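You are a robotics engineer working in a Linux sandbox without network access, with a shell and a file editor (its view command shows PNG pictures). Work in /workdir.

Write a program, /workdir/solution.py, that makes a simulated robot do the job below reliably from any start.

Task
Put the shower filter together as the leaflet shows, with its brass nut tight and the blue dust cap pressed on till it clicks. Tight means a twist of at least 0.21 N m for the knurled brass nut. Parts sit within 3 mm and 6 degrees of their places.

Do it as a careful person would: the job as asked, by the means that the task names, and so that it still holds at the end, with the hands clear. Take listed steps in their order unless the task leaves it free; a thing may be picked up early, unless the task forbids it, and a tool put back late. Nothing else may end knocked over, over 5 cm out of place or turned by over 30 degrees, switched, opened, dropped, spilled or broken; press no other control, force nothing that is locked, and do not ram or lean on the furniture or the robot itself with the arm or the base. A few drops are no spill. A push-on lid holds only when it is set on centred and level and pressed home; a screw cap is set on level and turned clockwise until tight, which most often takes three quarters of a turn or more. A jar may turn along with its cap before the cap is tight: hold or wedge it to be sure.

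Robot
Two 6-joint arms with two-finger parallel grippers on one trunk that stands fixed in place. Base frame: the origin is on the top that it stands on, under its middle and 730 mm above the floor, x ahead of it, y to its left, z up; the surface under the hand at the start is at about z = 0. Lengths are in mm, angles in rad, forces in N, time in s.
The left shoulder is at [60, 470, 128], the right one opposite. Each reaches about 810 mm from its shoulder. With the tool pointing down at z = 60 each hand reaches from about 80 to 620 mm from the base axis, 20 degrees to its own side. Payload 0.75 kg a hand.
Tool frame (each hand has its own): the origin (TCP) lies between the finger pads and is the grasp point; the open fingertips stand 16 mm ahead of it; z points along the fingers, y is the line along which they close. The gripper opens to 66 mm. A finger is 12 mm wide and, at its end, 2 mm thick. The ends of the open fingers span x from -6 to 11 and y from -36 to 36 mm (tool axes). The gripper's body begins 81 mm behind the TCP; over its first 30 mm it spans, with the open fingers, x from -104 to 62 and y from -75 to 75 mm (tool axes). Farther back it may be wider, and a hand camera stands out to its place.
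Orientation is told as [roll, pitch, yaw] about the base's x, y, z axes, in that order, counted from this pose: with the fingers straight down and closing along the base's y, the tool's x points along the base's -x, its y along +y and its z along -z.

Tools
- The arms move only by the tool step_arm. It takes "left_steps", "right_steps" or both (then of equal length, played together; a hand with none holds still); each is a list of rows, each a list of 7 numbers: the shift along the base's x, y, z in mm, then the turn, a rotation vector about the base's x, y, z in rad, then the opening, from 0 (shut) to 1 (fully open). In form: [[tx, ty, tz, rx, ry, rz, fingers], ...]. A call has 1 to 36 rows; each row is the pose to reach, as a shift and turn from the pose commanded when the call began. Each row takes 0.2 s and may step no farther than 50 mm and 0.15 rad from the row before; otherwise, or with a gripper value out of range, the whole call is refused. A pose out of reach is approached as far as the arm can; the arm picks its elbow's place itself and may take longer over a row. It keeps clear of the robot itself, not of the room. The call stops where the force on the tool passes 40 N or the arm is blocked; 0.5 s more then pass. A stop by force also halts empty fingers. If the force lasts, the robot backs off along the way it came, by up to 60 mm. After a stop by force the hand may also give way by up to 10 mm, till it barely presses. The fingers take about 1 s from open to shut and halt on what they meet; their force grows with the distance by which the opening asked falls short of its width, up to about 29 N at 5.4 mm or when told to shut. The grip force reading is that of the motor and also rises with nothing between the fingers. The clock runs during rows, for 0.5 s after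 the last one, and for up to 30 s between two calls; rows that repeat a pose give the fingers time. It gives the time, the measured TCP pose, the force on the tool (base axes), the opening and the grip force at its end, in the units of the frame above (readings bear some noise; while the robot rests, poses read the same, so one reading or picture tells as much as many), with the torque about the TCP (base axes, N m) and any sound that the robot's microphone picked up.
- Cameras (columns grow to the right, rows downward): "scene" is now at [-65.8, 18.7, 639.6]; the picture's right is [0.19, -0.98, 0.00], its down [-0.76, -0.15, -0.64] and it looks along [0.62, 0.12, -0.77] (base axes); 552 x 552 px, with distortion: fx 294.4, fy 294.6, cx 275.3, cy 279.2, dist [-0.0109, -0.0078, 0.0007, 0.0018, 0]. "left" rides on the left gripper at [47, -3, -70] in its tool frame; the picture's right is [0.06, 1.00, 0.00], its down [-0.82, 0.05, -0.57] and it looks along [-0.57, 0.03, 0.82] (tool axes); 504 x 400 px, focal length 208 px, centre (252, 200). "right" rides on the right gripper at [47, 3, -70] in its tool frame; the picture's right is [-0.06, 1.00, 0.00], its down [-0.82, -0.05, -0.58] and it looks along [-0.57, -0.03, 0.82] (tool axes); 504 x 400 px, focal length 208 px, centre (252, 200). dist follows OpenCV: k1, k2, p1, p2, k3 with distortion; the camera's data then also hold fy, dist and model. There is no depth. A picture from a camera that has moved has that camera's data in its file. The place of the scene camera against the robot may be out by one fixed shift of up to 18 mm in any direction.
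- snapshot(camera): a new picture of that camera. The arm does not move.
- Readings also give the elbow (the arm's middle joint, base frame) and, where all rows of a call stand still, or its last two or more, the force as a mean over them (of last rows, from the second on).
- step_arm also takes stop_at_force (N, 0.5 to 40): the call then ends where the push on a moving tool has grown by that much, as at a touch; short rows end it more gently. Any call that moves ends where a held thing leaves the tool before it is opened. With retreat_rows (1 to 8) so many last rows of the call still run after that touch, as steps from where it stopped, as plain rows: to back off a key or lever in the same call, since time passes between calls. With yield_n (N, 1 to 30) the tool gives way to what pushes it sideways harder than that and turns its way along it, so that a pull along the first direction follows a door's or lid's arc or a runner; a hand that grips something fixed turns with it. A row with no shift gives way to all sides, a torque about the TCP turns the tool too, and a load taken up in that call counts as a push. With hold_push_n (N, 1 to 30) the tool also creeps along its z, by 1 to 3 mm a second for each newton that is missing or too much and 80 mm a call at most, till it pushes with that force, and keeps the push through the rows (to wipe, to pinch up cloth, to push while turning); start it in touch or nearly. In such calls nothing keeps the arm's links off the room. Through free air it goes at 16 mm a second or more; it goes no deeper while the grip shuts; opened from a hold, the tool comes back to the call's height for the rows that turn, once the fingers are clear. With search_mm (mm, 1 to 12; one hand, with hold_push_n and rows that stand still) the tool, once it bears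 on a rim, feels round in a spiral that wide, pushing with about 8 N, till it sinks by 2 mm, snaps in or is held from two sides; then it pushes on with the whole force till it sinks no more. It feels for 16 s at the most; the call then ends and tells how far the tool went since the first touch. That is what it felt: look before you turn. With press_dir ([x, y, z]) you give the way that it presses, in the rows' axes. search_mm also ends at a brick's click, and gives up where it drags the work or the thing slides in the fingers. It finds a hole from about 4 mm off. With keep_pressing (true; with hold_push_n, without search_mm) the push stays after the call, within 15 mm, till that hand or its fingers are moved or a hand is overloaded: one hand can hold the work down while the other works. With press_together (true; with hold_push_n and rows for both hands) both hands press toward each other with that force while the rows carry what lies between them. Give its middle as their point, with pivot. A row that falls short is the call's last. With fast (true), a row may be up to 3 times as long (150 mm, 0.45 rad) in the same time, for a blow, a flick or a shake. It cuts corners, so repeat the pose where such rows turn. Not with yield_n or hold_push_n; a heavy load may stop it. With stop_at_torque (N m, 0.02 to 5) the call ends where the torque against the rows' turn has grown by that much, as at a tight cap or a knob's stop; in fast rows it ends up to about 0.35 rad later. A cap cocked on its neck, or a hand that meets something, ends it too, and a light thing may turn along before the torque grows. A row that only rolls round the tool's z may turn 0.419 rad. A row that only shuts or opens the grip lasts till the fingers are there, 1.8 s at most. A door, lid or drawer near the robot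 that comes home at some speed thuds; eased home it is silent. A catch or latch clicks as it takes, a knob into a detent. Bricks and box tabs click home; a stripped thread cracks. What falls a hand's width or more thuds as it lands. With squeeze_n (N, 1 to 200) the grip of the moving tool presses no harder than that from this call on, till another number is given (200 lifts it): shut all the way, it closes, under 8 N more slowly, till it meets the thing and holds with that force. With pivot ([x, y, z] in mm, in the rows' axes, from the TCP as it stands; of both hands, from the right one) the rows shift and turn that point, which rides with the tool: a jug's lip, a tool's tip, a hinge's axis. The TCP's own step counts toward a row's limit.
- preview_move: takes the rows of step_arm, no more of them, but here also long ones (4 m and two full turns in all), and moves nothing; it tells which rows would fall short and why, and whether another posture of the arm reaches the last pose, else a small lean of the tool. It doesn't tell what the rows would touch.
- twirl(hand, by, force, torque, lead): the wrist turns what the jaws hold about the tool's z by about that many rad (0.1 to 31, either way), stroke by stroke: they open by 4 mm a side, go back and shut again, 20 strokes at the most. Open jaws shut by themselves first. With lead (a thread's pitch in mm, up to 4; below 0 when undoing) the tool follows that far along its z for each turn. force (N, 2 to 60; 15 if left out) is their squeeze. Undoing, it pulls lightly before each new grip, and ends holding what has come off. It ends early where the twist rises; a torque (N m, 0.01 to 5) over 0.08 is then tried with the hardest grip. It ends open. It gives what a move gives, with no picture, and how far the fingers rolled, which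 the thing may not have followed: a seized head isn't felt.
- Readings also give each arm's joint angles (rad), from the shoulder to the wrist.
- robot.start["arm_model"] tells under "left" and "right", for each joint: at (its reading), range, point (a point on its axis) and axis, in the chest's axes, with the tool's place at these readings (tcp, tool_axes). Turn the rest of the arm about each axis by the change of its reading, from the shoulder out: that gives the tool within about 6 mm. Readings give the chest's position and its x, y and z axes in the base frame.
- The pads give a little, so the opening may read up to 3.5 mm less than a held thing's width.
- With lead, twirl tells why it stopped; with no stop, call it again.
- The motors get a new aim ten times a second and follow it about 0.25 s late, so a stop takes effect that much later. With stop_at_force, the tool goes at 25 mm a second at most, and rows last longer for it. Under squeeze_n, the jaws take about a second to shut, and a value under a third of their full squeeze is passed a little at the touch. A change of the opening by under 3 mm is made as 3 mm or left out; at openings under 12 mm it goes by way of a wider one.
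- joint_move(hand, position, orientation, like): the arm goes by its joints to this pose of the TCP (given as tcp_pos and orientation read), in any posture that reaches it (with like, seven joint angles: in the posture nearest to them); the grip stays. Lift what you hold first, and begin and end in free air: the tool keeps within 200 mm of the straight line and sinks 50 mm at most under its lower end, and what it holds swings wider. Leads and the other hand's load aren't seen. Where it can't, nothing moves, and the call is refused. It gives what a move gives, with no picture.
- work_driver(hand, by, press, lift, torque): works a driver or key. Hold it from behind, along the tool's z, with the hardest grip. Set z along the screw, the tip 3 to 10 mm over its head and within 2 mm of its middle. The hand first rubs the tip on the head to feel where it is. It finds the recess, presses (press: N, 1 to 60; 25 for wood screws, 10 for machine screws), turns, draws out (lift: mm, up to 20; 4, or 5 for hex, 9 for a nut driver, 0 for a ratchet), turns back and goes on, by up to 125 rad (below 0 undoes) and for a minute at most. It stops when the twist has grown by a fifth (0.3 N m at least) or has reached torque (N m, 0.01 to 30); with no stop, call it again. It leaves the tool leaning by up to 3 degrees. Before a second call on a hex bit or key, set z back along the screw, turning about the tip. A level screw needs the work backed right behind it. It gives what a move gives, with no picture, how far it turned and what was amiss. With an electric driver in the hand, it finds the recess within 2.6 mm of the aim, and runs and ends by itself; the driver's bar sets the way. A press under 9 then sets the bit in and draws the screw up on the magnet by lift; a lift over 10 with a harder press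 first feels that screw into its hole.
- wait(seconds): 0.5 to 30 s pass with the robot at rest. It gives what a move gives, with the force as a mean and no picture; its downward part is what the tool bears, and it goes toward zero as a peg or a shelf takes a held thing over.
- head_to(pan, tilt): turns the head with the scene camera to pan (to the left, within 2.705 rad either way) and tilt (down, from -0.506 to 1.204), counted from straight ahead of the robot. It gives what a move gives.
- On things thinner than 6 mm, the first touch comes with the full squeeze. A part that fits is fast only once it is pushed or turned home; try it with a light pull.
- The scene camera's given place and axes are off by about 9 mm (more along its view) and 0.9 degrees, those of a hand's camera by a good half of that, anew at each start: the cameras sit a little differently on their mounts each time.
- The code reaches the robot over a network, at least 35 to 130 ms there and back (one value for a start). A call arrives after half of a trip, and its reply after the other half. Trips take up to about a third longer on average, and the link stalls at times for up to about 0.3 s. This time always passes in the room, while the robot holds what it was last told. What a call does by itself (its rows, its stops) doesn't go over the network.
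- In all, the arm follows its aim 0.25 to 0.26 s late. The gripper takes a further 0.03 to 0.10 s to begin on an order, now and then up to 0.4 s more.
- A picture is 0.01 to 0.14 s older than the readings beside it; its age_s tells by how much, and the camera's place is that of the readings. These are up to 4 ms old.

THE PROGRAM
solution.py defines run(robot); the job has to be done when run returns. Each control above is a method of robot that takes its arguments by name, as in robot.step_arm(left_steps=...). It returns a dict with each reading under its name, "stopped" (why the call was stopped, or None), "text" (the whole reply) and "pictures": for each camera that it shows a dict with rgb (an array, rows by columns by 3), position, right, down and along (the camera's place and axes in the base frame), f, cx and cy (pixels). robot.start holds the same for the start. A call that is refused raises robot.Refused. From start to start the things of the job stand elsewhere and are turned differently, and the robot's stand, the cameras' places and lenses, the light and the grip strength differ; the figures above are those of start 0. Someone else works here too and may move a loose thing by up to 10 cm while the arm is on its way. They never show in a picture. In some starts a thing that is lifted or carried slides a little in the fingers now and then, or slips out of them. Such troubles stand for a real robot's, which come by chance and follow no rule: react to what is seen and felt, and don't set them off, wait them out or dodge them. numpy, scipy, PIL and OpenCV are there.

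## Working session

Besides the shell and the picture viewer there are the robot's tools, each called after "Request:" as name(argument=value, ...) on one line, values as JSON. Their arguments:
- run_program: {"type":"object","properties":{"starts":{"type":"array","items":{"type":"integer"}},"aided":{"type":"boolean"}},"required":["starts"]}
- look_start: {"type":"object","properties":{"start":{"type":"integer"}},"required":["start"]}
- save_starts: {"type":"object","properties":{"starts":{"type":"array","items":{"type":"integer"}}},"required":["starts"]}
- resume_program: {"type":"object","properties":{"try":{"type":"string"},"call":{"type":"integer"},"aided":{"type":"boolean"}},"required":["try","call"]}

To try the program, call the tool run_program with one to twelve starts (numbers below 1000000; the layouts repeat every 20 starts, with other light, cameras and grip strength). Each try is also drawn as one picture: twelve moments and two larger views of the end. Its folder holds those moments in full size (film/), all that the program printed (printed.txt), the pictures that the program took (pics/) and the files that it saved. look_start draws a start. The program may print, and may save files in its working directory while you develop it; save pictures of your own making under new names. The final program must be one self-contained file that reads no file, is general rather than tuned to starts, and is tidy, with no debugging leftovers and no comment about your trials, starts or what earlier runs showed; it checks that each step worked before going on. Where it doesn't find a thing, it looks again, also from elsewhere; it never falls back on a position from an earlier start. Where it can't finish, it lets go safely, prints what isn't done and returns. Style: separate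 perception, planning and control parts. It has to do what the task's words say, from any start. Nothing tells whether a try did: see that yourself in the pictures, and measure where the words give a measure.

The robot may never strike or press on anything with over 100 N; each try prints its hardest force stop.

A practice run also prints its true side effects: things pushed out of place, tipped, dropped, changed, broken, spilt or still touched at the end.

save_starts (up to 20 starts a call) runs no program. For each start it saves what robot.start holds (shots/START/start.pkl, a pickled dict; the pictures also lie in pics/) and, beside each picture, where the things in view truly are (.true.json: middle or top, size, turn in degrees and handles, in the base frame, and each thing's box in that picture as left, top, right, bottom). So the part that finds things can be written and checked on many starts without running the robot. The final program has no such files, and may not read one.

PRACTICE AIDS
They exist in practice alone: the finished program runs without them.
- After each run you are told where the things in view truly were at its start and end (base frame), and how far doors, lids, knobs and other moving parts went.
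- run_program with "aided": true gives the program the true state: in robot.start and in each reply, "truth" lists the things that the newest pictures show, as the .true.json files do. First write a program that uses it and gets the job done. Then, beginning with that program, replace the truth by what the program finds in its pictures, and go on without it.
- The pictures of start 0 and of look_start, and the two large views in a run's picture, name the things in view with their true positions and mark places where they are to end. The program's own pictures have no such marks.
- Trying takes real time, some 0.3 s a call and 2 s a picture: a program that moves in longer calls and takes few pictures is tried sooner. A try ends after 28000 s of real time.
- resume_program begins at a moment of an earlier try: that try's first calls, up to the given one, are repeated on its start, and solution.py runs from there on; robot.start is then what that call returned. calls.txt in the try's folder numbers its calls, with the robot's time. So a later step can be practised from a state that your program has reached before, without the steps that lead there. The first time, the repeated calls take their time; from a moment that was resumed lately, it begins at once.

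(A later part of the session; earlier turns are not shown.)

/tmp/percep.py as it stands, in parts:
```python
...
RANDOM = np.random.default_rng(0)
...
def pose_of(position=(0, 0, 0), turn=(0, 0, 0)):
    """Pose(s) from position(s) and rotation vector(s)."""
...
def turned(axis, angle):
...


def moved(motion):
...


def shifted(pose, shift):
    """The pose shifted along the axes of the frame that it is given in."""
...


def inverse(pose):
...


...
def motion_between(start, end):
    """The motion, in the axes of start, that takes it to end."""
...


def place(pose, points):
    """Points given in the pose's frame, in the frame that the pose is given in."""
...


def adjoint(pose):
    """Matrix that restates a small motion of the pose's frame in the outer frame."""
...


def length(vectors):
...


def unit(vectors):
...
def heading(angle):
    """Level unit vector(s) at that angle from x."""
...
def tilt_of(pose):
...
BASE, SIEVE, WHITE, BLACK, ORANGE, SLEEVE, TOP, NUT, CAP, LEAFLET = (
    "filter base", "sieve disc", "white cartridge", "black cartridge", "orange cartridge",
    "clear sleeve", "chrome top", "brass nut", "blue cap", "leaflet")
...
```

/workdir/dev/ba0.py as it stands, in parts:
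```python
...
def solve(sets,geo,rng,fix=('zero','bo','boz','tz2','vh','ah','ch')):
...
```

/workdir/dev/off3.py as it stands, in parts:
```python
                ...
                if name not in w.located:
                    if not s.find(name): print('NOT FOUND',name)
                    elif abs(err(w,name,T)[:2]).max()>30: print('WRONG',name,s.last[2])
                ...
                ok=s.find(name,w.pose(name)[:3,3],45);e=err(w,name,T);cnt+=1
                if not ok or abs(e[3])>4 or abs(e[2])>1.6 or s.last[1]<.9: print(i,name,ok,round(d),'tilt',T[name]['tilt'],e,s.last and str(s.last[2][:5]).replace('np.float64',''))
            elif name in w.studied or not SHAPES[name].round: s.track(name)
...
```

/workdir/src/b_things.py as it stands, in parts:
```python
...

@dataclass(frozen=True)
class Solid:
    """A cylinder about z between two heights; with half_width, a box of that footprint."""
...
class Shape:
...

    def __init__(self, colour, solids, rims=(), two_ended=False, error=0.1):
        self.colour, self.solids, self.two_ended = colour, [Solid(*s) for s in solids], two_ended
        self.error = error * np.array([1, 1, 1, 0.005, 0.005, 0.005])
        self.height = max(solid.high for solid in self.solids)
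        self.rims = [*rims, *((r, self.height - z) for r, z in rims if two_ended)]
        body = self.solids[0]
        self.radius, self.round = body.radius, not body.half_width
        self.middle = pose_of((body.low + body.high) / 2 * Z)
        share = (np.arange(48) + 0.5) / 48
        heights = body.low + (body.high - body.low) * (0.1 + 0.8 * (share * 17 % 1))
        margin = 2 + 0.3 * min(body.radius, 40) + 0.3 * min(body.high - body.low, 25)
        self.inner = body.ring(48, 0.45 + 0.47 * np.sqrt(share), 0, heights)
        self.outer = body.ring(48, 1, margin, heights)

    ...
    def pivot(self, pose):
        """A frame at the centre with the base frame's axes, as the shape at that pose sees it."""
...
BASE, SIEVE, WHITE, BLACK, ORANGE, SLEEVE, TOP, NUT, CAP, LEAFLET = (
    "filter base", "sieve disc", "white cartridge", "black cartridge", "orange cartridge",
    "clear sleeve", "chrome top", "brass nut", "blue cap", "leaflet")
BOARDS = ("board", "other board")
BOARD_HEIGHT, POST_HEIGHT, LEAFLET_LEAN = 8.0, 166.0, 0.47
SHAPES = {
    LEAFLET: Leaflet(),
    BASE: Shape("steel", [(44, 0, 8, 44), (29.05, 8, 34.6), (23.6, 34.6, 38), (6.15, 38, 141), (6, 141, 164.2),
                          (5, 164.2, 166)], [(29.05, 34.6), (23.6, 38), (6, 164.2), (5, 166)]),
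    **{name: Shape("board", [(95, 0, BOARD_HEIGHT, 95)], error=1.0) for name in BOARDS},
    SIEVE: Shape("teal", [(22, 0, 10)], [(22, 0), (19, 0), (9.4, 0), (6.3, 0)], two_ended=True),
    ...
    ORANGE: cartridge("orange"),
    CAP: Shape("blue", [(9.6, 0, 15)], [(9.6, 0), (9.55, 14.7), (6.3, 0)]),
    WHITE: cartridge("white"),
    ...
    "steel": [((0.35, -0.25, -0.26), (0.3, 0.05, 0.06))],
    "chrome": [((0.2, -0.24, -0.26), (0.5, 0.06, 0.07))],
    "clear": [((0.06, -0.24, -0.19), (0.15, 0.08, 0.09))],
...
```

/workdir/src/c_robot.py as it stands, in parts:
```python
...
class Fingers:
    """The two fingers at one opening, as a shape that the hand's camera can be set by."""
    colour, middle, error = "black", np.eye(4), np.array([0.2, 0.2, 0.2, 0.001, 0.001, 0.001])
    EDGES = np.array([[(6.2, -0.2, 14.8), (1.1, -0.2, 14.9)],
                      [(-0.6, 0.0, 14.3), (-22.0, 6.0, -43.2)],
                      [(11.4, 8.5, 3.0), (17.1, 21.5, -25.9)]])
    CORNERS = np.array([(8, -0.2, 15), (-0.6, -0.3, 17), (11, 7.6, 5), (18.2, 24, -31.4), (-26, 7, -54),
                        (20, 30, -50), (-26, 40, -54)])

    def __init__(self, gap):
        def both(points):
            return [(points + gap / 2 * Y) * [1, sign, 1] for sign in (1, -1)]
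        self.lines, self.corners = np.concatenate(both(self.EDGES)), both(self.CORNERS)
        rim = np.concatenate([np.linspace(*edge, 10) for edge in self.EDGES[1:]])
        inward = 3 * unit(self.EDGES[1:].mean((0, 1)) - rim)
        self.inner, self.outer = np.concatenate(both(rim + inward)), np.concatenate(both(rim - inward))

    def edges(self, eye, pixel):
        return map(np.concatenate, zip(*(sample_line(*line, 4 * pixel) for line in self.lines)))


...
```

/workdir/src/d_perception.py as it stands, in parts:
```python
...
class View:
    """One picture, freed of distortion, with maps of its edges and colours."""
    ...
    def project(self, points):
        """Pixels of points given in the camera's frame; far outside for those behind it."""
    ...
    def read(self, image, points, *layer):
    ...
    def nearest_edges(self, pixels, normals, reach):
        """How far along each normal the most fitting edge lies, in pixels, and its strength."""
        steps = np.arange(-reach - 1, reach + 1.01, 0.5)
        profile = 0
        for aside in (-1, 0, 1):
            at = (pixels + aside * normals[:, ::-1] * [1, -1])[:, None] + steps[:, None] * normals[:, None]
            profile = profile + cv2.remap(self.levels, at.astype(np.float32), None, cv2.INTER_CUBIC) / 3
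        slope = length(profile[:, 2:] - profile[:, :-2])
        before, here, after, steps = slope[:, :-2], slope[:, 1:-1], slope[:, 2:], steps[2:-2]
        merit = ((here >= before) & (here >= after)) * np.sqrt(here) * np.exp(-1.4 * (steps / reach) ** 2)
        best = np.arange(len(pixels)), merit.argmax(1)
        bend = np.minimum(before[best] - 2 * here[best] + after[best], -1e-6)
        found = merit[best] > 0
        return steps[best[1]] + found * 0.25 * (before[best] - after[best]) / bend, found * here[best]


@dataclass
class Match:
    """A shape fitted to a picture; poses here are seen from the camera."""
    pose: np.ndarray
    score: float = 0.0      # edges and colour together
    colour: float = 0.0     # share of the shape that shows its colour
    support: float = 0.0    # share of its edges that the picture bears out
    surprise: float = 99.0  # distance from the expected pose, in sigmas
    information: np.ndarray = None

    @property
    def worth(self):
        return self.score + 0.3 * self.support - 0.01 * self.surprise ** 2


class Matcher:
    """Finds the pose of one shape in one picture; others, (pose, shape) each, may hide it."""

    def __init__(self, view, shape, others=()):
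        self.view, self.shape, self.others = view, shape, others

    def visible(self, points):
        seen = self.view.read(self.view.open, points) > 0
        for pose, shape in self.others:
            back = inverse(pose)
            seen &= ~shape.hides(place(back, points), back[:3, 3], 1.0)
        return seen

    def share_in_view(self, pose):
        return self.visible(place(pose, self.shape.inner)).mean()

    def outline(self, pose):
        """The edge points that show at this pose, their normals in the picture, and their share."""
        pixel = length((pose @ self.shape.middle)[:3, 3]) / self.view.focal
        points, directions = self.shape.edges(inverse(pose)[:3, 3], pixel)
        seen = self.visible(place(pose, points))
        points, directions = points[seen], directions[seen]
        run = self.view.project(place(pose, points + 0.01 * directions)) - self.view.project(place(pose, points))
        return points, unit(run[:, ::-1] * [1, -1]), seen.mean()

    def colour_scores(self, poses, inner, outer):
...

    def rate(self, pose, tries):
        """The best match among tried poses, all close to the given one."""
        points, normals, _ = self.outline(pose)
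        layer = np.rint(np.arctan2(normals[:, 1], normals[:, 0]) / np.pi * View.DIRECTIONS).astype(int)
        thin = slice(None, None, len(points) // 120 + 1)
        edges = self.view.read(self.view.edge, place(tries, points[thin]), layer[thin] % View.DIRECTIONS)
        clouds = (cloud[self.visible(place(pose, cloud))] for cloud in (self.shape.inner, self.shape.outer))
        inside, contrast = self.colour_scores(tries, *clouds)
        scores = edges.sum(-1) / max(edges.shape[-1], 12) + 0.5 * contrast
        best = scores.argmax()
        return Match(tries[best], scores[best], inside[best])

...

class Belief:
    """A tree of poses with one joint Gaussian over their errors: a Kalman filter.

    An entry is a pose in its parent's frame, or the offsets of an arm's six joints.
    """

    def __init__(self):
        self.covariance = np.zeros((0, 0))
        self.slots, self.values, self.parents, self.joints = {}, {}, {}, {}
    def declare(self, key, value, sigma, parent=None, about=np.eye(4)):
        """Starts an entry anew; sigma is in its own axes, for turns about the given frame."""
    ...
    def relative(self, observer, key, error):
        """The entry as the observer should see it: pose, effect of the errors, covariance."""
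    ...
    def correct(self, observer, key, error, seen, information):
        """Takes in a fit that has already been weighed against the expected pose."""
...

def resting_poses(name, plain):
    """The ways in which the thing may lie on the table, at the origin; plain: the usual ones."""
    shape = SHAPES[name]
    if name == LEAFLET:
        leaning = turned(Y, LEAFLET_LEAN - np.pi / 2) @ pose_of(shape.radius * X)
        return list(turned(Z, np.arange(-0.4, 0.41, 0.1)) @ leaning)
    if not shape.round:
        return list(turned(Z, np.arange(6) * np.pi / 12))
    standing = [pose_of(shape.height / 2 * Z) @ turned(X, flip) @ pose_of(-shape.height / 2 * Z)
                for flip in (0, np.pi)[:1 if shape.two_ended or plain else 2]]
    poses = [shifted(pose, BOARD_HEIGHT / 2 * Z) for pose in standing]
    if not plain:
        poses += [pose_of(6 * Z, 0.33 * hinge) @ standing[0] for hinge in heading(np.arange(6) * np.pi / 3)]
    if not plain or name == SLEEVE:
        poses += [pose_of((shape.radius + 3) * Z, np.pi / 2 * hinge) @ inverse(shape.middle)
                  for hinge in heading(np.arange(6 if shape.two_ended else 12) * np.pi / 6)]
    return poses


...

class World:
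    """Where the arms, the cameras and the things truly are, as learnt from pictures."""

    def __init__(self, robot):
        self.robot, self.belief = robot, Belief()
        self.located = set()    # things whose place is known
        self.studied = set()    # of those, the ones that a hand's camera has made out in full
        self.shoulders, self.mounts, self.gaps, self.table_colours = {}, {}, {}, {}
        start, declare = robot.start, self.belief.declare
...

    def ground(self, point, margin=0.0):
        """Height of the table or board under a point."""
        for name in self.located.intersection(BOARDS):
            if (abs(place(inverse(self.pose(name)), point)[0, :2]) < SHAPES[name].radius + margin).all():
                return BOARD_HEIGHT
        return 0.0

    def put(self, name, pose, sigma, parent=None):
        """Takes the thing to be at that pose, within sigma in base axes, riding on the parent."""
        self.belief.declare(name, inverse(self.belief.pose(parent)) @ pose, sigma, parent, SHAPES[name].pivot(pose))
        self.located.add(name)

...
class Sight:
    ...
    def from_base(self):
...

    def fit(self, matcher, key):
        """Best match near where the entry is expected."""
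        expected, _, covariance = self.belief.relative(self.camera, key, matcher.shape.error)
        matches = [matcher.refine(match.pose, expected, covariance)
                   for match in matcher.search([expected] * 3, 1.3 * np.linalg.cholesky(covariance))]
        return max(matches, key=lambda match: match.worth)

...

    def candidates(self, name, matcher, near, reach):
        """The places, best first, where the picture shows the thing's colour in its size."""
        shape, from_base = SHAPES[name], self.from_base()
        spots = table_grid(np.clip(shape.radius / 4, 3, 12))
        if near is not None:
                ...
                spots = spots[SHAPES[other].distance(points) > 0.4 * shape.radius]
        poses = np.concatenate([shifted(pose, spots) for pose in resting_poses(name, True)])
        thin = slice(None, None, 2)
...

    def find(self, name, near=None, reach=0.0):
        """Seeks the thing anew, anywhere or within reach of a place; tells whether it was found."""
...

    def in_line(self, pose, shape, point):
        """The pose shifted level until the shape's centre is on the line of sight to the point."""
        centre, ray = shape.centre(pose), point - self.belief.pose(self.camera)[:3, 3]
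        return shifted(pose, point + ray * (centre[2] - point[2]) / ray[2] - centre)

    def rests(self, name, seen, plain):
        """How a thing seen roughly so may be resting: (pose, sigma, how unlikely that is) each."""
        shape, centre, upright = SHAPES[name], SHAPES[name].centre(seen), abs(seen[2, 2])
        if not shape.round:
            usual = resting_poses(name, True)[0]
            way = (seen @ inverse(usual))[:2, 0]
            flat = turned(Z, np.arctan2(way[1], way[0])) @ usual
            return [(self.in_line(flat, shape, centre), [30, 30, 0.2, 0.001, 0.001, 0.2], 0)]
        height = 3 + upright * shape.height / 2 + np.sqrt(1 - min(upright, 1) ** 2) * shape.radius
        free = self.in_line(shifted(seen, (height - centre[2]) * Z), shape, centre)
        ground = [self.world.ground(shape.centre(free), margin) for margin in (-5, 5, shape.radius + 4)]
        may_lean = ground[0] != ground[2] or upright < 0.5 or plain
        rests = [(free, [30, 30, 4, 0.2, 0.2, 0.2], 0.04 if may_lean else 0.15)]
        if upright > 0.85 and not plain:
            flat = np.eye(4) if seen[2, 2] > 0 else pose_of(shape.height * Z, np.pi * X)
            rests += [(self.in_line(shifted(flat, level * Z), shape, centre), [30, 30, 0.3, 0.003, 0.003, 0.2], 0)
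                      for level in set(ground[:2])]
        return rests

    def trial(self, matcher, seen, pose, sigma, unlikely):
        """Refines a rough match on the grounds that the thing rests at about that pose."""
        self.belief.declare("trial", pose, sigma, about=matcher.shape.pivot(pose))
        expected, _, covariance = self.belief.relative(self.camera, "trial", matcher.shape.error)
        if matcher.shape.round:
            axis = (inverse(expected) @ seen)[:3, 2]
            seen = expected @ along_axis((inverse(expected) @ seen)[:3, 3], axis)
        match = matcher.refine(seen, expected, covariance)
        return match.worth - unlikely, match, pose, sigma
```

View /tmp/s.png

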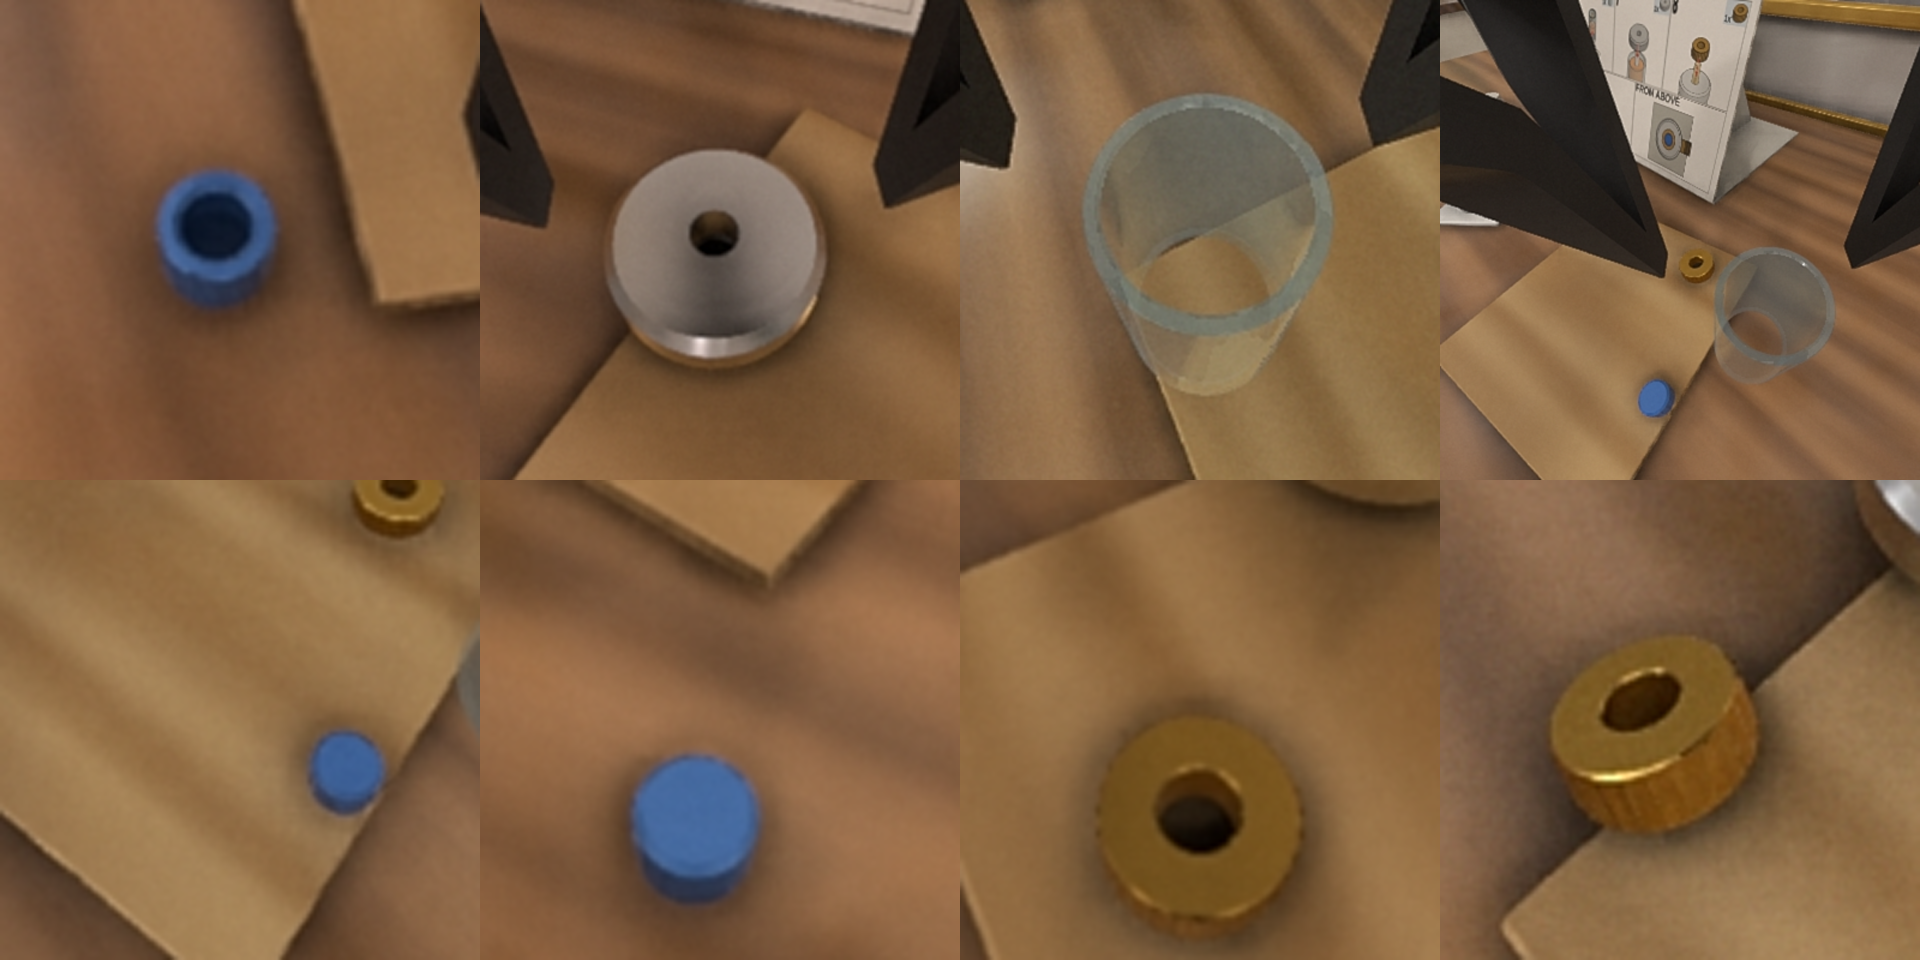

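```bash
cd /workdir; python3 - <<'EOF'
p='src/d_perception.py';s=open(p).read()
# Match + Matcher
a=s.index('@dataclass\nclass Match:');b=s.index('class Matcher:')
s=s[:a]+'''class Match:
    """One guess at a shape's pose, seen from the camera, and how well the picture bears it out."""

    def __init__(self, expected, covariance, unlikely=0.0, rest=None):
        self.expected, self.covariance, self.unlikely, self.rest = expected, covariance, unlikely, rest
        self.pose, self.spread = expected, 1.3 * np.linalg.cholesky(covariance)
        self.score = 0.0        # edges and colour together
        self.colour = 0.0       # share of the shape that shows its colour
        self.support = 0.0      # share of its edges that lie on edges of the picture
        self.information = None

    def pin(self, middle, slack):
        """Confines the search to within slack of the line of sight to the shape's middle."""
        ray = unit(inverse(self.pose @ middle)[:3, 3])
        across = (np.eye(3) - np.outer(ray, ray)) @ adjoint(inverse(middle))[:3] / slack
        self.spread = np.linalg.cholesky(np.linalg.inv(np.linalg.inv(self.covariance) + across.T @ across))

    @property
    def surprise(self):
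        """Distance from the expected pose, in sigmas."""
        motion = motion_between(self.expected, self.pose)
        return np.sqrt(motion @ np.linalg.solve(self.covariance, motion))

    @property
    def worth(self):
        return self.score + 0.3 * self.support - 0.01 * self.surprise ** 2 - self.unlikely


'''+s[b:]
a=s.index('    def rate(self, pose');b=s.index('class Belief:')
s=s[:a]+'''    def bore_score(self, pose, tries):
        """For a shape that is open at the bottom alone: is the end in view dark inside as it should be?"""
        eye = inverse(pose @ self.shape.middle)[:3, 3]
        ring = heading(np.arange(8) * np.pi / 4)
        inside, wall = (self.view.read(self.view.tones[..., 0],
                                       place(tries, ring * radius + (eye[2] > 0) * self.shape.height * Z)).mean(-1)
                        for radius in (0.4 * self.shape.bore, (self.shape.bore + self.shape.radius) / 2))
        facing = np.clip(2.5 * unit(eye)[2], -1, 1)
        return -0.3 * np.clip(facing * (wall - inside - 0.22) / 0.15, 0, 1)

    def rate(self, match, tries):
        """Moves the match to the best of the tried poses, all of them close to it."""
        pose = match.pose
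        points, normals = self.outline(pose)
        layer = np.rint(np.arctan2(normals[:, 1], normals[:, 0]) / np.pi * View.DIRECTIONS).astype(int)
        thin = slice(None, None, len(points) // 120 + 1)
        edges = self.view.read(self.view.edge, place(tries, points[thin]), layer[thin] % View.DIRECTIONS)
        clouds = (cloud[self.visible(place(pose, cloud))] for cloud in (self.shape.inner, self.shape.outer))
        inside, contrast = self.colour_scores(tries, *clouds)
        scores = edges.sum(-1) / max(edges.shape[-1], 12) + 0.5 * contrast
        if self.shape.bore:
            scores += self.bore_score(pose, tries)
        best = scores.argmax()
        match.pose, match.score, match.colour = tries[best], scores[best], inside[best]

    def refine(self, match):
        """Fits the edges to a fraction of a pixel, weighed against what was expected."""
        prior = np.linalg.inv(match.covariance)
        for reach in (3, 3, 2, 2, 2, 2):
            points, normals = self.outline(match.pose)
            if len(points) < 8:
                match.score = match.support = 0.0
                return
            seen = place(match.pose, points)
            pixels = self.view.project(seen)
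            offsets, strength = self.view.nearest_edges(pixels, normals, reach)
            pull = np.c_[normals, -(normals * seen[:, :2]).sum(1) / seen[:, 2]] * self.view.focal / seen[:, 2:]
            pull = pull @ match.pose[:3, :3]
            swelling = np.sign((normals * (pixels - pixels.mean(0))).sum(1))
            effect = np.c_[pull, np.cross(points, pull), swelling]
            weights = np.clip(strength / 8, 0, 1) ** 2 / (1 + (offsets / (0.25 * reach)) ** 2) ** 2
            weights *= min(1, 30 / len(points)) / 0.35 ** 2
            normal, moment = (effect.T * weights) @ effect, effect.T @ (weights * offsets)
            coupling = normal[:6, 6] / (normal[6, 6] + 1 / 0.25 ** 2)
            match.information = normal[:6, :6] - np.outer(coupling, normal[6, :6])
            moment = moment[:6] - coupling * moment[6] - prior @ motion_between(match.expected, match.pose)
            match.pose = match.pose @ moved(np.linalg.solve(match.information + prior, moment))
        match.support = np.mean((abs(offsets) < 0.8) & (strength > 3))
        self.rate(match, match.pose[None])

    def best(self, matches):
        """Searches at random round each match, ever narrower and dropping the worst, then refines."""
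        matches = list(matches)
        for stage in range(6):
            count = 1200 if stage == 0 and len(matches) < 4 else 300
            for match in matches:
                motions = RANDOM.normal(size=(count, 6)) @ match.spread.T * 0.6 ** stage
                motions[0] = 0
                self.rate(match, match.pose @ moved(motions))
            matches.sort(key=lambda match: -match.worth)
            del matches[max(4, len(matches) // 2):]
        for match in matches:
            self.refine(match)
        self.all = sorted(matches, key=lambda match: -match.worth)
        return max(matches, key=lambda match: match.worth)


'''+s[b:]
s=s.replace('''"""The edge points that show at this pose, their normals in the picture, and their share."""''','''"""The edge points that show at this pose, and their normals in the picture."""''').replace('[1, -1]), seen.mean()','[1, -1])')
# resting poses
a=s.index('def resting_poses');b=s.index('class World:')
s=s[:a]+'''FLAT = [30, 30, 0.3, 0.002, 0.002, 0.1]
LEANING = [30, 30, 3, 0.15, 0.15, 0.2]


def upright_poses(shape):
    """The shape standing on the origin: on its foot and, if that differs, on its head."""
    return [np.eye(4)] + [pose_of(shape.height * Z, np.pi * X)] * (not shape.two_ended)


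def lying_poses(shape):
    hinges = heading(np.arange(6 if shape.two_ended else 12) * np.pi / 6)
    return list(pose_of((shape.radius + 3) * Z, np.pi / 2 * hinges) @ inverse(shape.middle))


def usual_poses(name):
    """Poses at the origin that between them cover the thing's look from afar."""
    shape = SHAPES[name]
    if name == LEAFLET:
        leaning = turned(Y, LEAFLET_LEAN - np.pi / 2) @ pose_of(shape.radius * X)
        return list(turned(Z, np.arange(-0.4, 0.41, 0.1)) @ leaning)
    if not shape.round:
        return list(turned(Z, np.arange(6) * np.pi / 12))
    return [pose_of(BOARD_HEIGHT / 2 * Z)] + lying_poses(shape) * (name == SLEEVE)


'''+s[b:]
a=s.index('    def fit(self, matcher');b=s.index('    def candidates(')
s=s[:a]+'''    def expect(self, key, shape, *more):
        expected, _, covariance = self.belief.relative(self.camera, key, shape.error)
        return Match(expected, covariance, *more)

    def accept(self, key, shape, match):
        self.belief.correct(self.camera, key, shape.error, match.pose, match.information)

    def set_camera(self):
        """Learns from the fingers' edges how the hand's camera sits on its mount."""
        key, fingers = (self.camera, "tool"), Fingers(self.world.gaps[self.camera])
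        self.view.open, covered = self.bare, self.view.open
        match = Matcher(self.view, fingers).best(self.expect(key, fingers) for _ in range(3))
        self.view.open = covered
        if match.support > 0.6:
            self.accept(key, fingers, match)
        return match

    def track(self, name):
        """Looks for a located thing at its place. True: there; False: gone; None: can't tell."""
        matcher, shape = self.matcher(name), SHAPES[name]
        share = matcher.share_in_view(self.from_base() @ self.world.pose(name))
        if share < 0.3:
            return None
        match = matcher.best(self.expect(name, shape) for _ in range(2))
        self.last = match, match.surprise, share
        if match.support > (0.55 if match.colour > 0.25 else 0.7) and match.surprise < 5:
            self.accept(name, shape, match)
            return True
        return False if share > 0.6 and match.colour < 0.25 else None

'''+s[b:]
s=s.replace('for pose in resting_poses(name, True)])','for pose in usual_poses(name)])')
a=s.index('    def find(self, name')
s=s[:a]+'''    def in_line(self, pose, shape, point):
        """The pose shifted level until the shape's centre is on the line of sight to the point."""
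        centre, ray = shape.centre(pose), point - self.belief.pose(self.camera)[:3, 3]
        return shifted(pose, point + ray * (centre[2] - point[2]) / ray[2] - centre)

    def rests(self, name, candidate):
        """How a thing at about that place may rest: (pose, sigma, how unlikely that is) each."""
        shape, spot = SHAPES[name], SHAPES[name].centre(candidate)
        if not shape.round:
            return [(candidate, FLAT, 0)]
        if self.camera == "scene":
            return [(self.in_line(pose, shape, spot), LEANING, 0) for pose in usual_poses(name)]
        levels, nearby = ({self.world.ground(spot, sign * margin) for sign in (-1, 1)}
                          for margin in (8, shape.radius + 8))
        if not self.world.located.issuperset(BOARDS):
            levels = nearby = {0, BOARD_HEIGHT}
        rests = []
        for flipped, pose in enumerate(upright_poses(shape)):
            rests += [(shifted(pose, level * Z), FLAT, 0.03 * flipped) for level in levels]
            rests += [(pose_of(6 * Z, 0.3 * hinge) @ pose, LEANING, 0.03 * flipped + (0.05 if len(nearby) > 1 else 0.15))
                      for hinge in heading(np.arange(6) * np.pi / 3)]
        rests += [(pose, LEANING, 0.05) for pose in lying_poses(shape)]
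        return [(self.in_line(pose, shape, spot), *more) for pose, *more in rests]

    def find(self, name, near=None, reach=0.0):
        """Seeks the thing anew, anywhere or within reach of a place; tells whether it was found."""
        shape, matcher, matches = SHAPES[name], self.matcher(name), []
        candidates = self.candidates(name, matcher, near, reach)
        if name in self.world.located and shape.round:
            candidates = candidates[:2] + [self.world.pose(name)]
        for candidate in candidates:
            for pose, sigma, unlikely in self.rests(name, candidate):
                self.belief.declare("guess", pose, sigma, about=shape.pivot(pose))
                matches.append(self.expect("guess", shape, unlikely, (pose, sigma)))
                matches[-1].pin(shape.middle, np.clip(0.25 * shape.radius, 3, 10))
        if not matches:
            return False
        match = matcher.best(matches)
        self.last = match, match.worth, [(round(m.worth, 2), round(np.degrees(tilt_of(inverse(self.from_base()) @ m.pose)))) for m in matcher.all]
        if match.worth < 0.6 or match.support < 0.45 or match.colour < 0.2 and match.support < 0.75:
            return False
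        self.world.put(name, *match.rest)
        self.accept(name, shape, match)
        if self.camera != "scene":
            self.world.studied.add(name)
        return True
'''
open(p,'w').write(s)
p='src/b_things.py';s=open(p).read()
s=s.replace('two_ended=False, error=0.1):','two_ended=False, bore=0.0, error=0.1):').replace('''        self.error = error''','''        self.bore = bore
        self.error = error''')
s=s.replace('(9.55, 14.7), (6.3, 0)])','(9.55, 14.7), (6.2, 0)], bore=6.2)')
s=s.replace('"chrome": [((0.2, -0.24, -0.26), (0.5, 0.06, 0.07))]','"chrome": [((0.2, -0.24, -0.26), (0.5, 0.06, 0.07)), ((0.1, -0.15, -0.19), (0.4, 0.05, 0.06))]')
open(p,'w').write(s)
p='src/c_robot.py';s=open(p).read()
s=s.replace('colour, middle, error = "black", np.eye(4), ','colour, middle, bore, error = "black", np.eye(4), 0.0, ')
open(p,'w').write(s)
EOF
export OMP_NUM_THREADS=1 OPENBLAS_NUM_THREADS=1; time (python3 dev/off3.py runs/006_start{10,2,4} > /tmp/o1 & sleep 1; python3 dev/off3.py runs/006_start{17,18,7} >/tmp/o2; wait); cat /tmp/o1 /tmp/o2
```

```text
runs/006_start10
3 black cartridge True 317 tilt 0 [-3.09 -2.42  3.84  7.72] [((1.34), 8), ((1.34), 0), ((1.33), 10), ((1.26), 11)]
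35
runs/006_start2
WRONG clear sleeve [(np.float64(0.84), 24), (np.float64(0.83), 90), (np.float64(0.79), 96), (np.float64(0.68), 100)]
24
runs/006_start4
8 sieve disc True 306 tilt 15 [ -6.17   3.31  -6.   -14.99] [((1.4), 0), ((1.39), 0), ((1.37), 15), ((1.35), 17)]
13 sieve disc True 295 tilt 15 [-9.22  3.01 -1.69 -0.15] [((1.42), 15), ((1.42), 15), ((1.37), 0), ((1.36), 0)]
25 orange cartridge False 157 tilt 0 [66.95 36.38  0.01  0.01] [((0.08), 0), ((0.07), 71), ((0.06), 83), ((0.05), 90)]
33 blue cap True 285 tilt 0 [-2.89  2.41 -2.6  15.98] [((1.39), 16), ((1.36), 0), ((1.36), 14), ((1.34), 0)]
35 blue cap True 212 tilt 0 [-5.61  3.46 -3.26 18.95] [((1.38), 19), ((1.36), 0), ((1.35), 20), ((1.35), 0)]
31
runs/006_start17
NOT FOUND other board
8 sieve disc True 306 tilt 0 [-0.24  3.22 -8.    0.  ] [((1.42), 0), ((1.41), 0), ((1.38), 0), ((1.34), 9)]
13 orange cartridge True 291 tilt 0 [-3.15 -3.09 -3.36 20.73] [((1.43), 21), ((1.41), 21), ((1.39), 20), ((1.39), 0)]
15 orange cartridge True 259 tilt 0 [-4.58 -2.11 -3.78  9.59] [((1.5), 10), ((1.48), 0), ((1.43), 0), ((1.42), 0)]
33 blue cap True 308 tilt 0 [-2.53  4.04 -3.72 24.13] [((1.35), 24), ((1.34), 0), ((1.3), 0), ((1.3), 0)]
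43 chrome top True 328 tilt 0 [ 3.67  3.67 -8.48  0.01] [((1.4), 0), ((1.4), 0), ((1.36), 0), ((1.36), 0)]
43 brass nut True 300 tilt 29 [-0.28  1.53 -1.31 -4.11] [((1.17), 25), ((1.17), 25), ((1.14), 26), ((1.01), 0)]
45 blue cap True 157 tilt 0 [-1.03  1.39  1.08  4.4 ] [((1.19), 4), ((1.18), 0), ((1.15), 0), ((1.12), 4)]
48 blue cap True 294 tilt 0 [ 2.16  2.74 -8.5   0.01] [((1.43), 0), ((1.41), 0), ((1.38), 4), ((1.37), 23)]
48 brass nut True 321 tilt 29 [-0.15  0.98 -1.95 -1.66] [((1.02), 27), ((1.01), 28), ((0.97), 27), ((0.97), 27)]
35
runs/006_start18
13 white cartridge True 299 tilt 0 [12.66 -4.45 -1.94 22.57] [((1.49), 23), ((1.49), 23), ((1.44), 0), ((1.44), 0)]
38 brass nut True 297 tilt 0 [ 3.1  -3.52 -3.9  18.16] [((1.41), 18), ((1.4), 0), ((1.38), 18), ((1.38), 18)]
40 chrome top True 150 tilt 0 [ 5.36 -5.52 -0.48  0.02] [((0.89), 0), ((0.82), 1), ((0.81), 1), ((0.8), 1)]
45 brass nut True 150 tilt 0 [ 7.36 -3.59 -3.97 22.68] [((1.01), 23), ((0.99), 9), ((0.98), 21), ((0.95), 22)]
27
runs/006_start7
10 orange cartridge True 265 tilt 22 [ 8.62  5.53 -2.52 -0.76] [((0.9), 21), ((0.89), 22), ((0.78), 15), ((0.78), 12)]
15 orange cartridge True 321 tilt 22 [ 4.57 11.21 -1.73 -1.16] [((1.11), 21), ((1.09), 21), ((1.09), 21), ((0.88), 0)]
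25 orange cartridge True 262 tilt 22 [ 3.52 10.08 -2.56 -1.18] [((1.24), 21), ((1.22), 21), ((1.22), 21), ((1.17), 21)]
50 brass nut True 254 tilt 0 [ 8.11  7.83 -0.03  0.01] [((0.86), 0), ((0.85), 0), ((0.67), 3), ((0.66), 2)]
27
real	1m10.366s
user	2m17.310s
sys	0m0.993s
```

```bash
cd /workdir; python3 - <<'EOF'
p='src/d_perception.py';s=open(p).read()
a=s.index('    def rests(self');b=s.index('    def find(self, name')
s=s[:a]+'''    def rests(self, name, candidate):
        """How a thing at about that place may rest: (pose, sigma, how unlikely that is) each."""
        shape, spot = SHAPES[name], SHAPES[name].centre(candidate)
        if not shape.round:
            return [(candidate, FLAT, 0)]
        if self.camera == "scene":
            return [(self.in_line(pose, shape, spot), PROPPED, 0) for pose in usual_poses(name)]
        outside, outward = self.world.nearest_step(spot)
        rests = [(pose, LOOSE, 0.05) for pose in lying_poses(shape)]
        for flipped, pose in enumerate(upright_poses(shape)):
            ways = [(pose, FLAT, 0.15 * (outside < shape.radius - 8)),
                    (shifted(pose, BOARD_HEIGHT * Z), FLAT, 0.15 * (outside > 8))]
            if -4 < outside < 1.3 * shape.radius + 6:
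                ways += [(propped(shape, outside, outward) @ pose, PROPPED, 0.03)] * 2
            ways += [(pose_of(6 * Z, 0.3 * hinge) @ pose, LOOSE, 0.2) for hinge in heading(np.arange(5) * 0.4 * np.pi)]
            rests += [(pose, sigma, unlikely + 0.03 * flipped) for pose, sigma, unlikely in ways]
        return [(self.in_line(pose, shape, spot), *more) for pose, *more in rests]

'''+s[b:]
s=s.replace('''LEANING = [30, 30, 3, 0.15, 0.15, 0.2]
''','''PROPPED = [30, 30, 2, 0.07, 0.07, 0.2]
LOOSE = [30, 30, 3, 0.15, 0.15, 0.2]
''')
s=s.replace('''def usual_poses(name):''','''def propped(shape, outside, outward):
    """The shape with one side on a board, its centre that far outside the board's edge."""
    tilts = np.linspace(np.arcsin(BOARD_HEIGHT / 2 / shape.radius), 0.7, 40)
    reached = BOARD_HEIGHT / np.tan(tilts) - shape.radius * np.cos(tilts) + shape.height / 2 * np.sin(tilts)
    tilt = tilts[np.argmin(abs(reached - outside) + 10 * tilts)]
    return pose_of(shape.radius * np.sin(tilt) * Z, tilt * np.cross(Z, outward))


def usual_poses(name):''')
a=s.index('    def ground(self');b=s.index('    def put(self')
s=s[:a]+'''    def nearest_step(self, point):
        """How far a point lies outside the nearest board or foot plate, and in what direction."""
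        steps = [(np.inf, X)]
        for name in self.located & {BASE, *BOARDS}:
            pose = self.pose(name)
            local = place(inverse(pose), point)[0] * [1, 1, 0]
            beyond = abs(local) - SHAPES[name].radius
            outward = np.maximum(beyond, 0) if beyond.max() > 0 else 1.0 * (beyond == beyond[:2].max())
            steps.append((length(outward) if beyond.max() > 0 else beyond.max(),
                          pose[:3, :3] @ unit(outward * np.sign(local))))
        return min(steps, key=lambda step: step[0])

'''+s[b:]
s=s.replace('match.support = np.mean((abs(offsets) < 0.8) & (strength > 3))','match.support = np.mean(np.clip(strength / 5, 0, 1) * np.exp(-(offsets / 1.0) ** 2))')
s=s.replace('self.score + 0.3 * self.support','self.score + 0.5 * self.support')
s=s.replace('''        if match.worth < 0.6 or match.support < 0.45 or match.colour < 0.2 and match.support < 0.75:
            return False
        self.world.put(name, *match.rest)
        self.accept(name, shape, match)
''','''        if match.worth < 0.65 or match.colour < 0.2 and match.support < 0.7:
            return False
        pose, sigma = match.rest
        if shape.round and length(match.pose[:3, 3]) > 220:
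            sigma = np.maximum(sigma, [0, 0, 4, 0.1, 0.1, 0])
        self.world.put(name, pose, sigma)
        match.expected, _, match.covariance = self.belief.relative(self.camera, name, shape.error)
        matcher.refine(match)
        self.accept(name, shape, match)
''')
open(p,'w').write(s)
p='dev/off3.py';s=open(p).read()
s=s.replace("print('NOT FOUND',name)","print('NOT FOUND',name,s.last[0].colour,s.last[0].support,s.last[2])").replace("abs(e[3])>4 or abs(e[2])>1.6","abs(e[3])>4+4*(d>220) or abs(e[2])>1.6+3*(d>220)")
open(p,'w').write(s)
EOF
export OMP_NUM_THREADS=1 OPENBLAS_NUM_THREADS=1; time (python3 dev/off3.py runs/006_start{10,2,4} > /tmp/o1 & sleep 1; python3 dev/off3.py runs/006_start{17,18,7} >/tmp/o2; wait); cat /tmp/o1 /tmp/o2
```

```text
runs/006_start10
35
runs/006_start2
35 clear sleeve True 193 tilt 90 [-1.65 -2.81  2.69  0.32] [((1.11), 90), ((1.11), 90), ((1.04), 91), ((0.97), 98)]
26
runs/006_start4
WRONG white cartridge [(np.float64(1.53), 1), (np.float64(1.18), 4), (np.float64(0.7), 2)]
25 orange cartridge False 156 tilt 0 [66.74 37.44  0.66  0.98] [((0.23), 86), ((0.12), 89), ((0.11), 94), ((0.08), 78)]
31
runs/006_start17
35
runs/006_start18
27
runs/006_start7
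27
real	1m8.484s
user	2m13.295s
sys	0m0.854s
```

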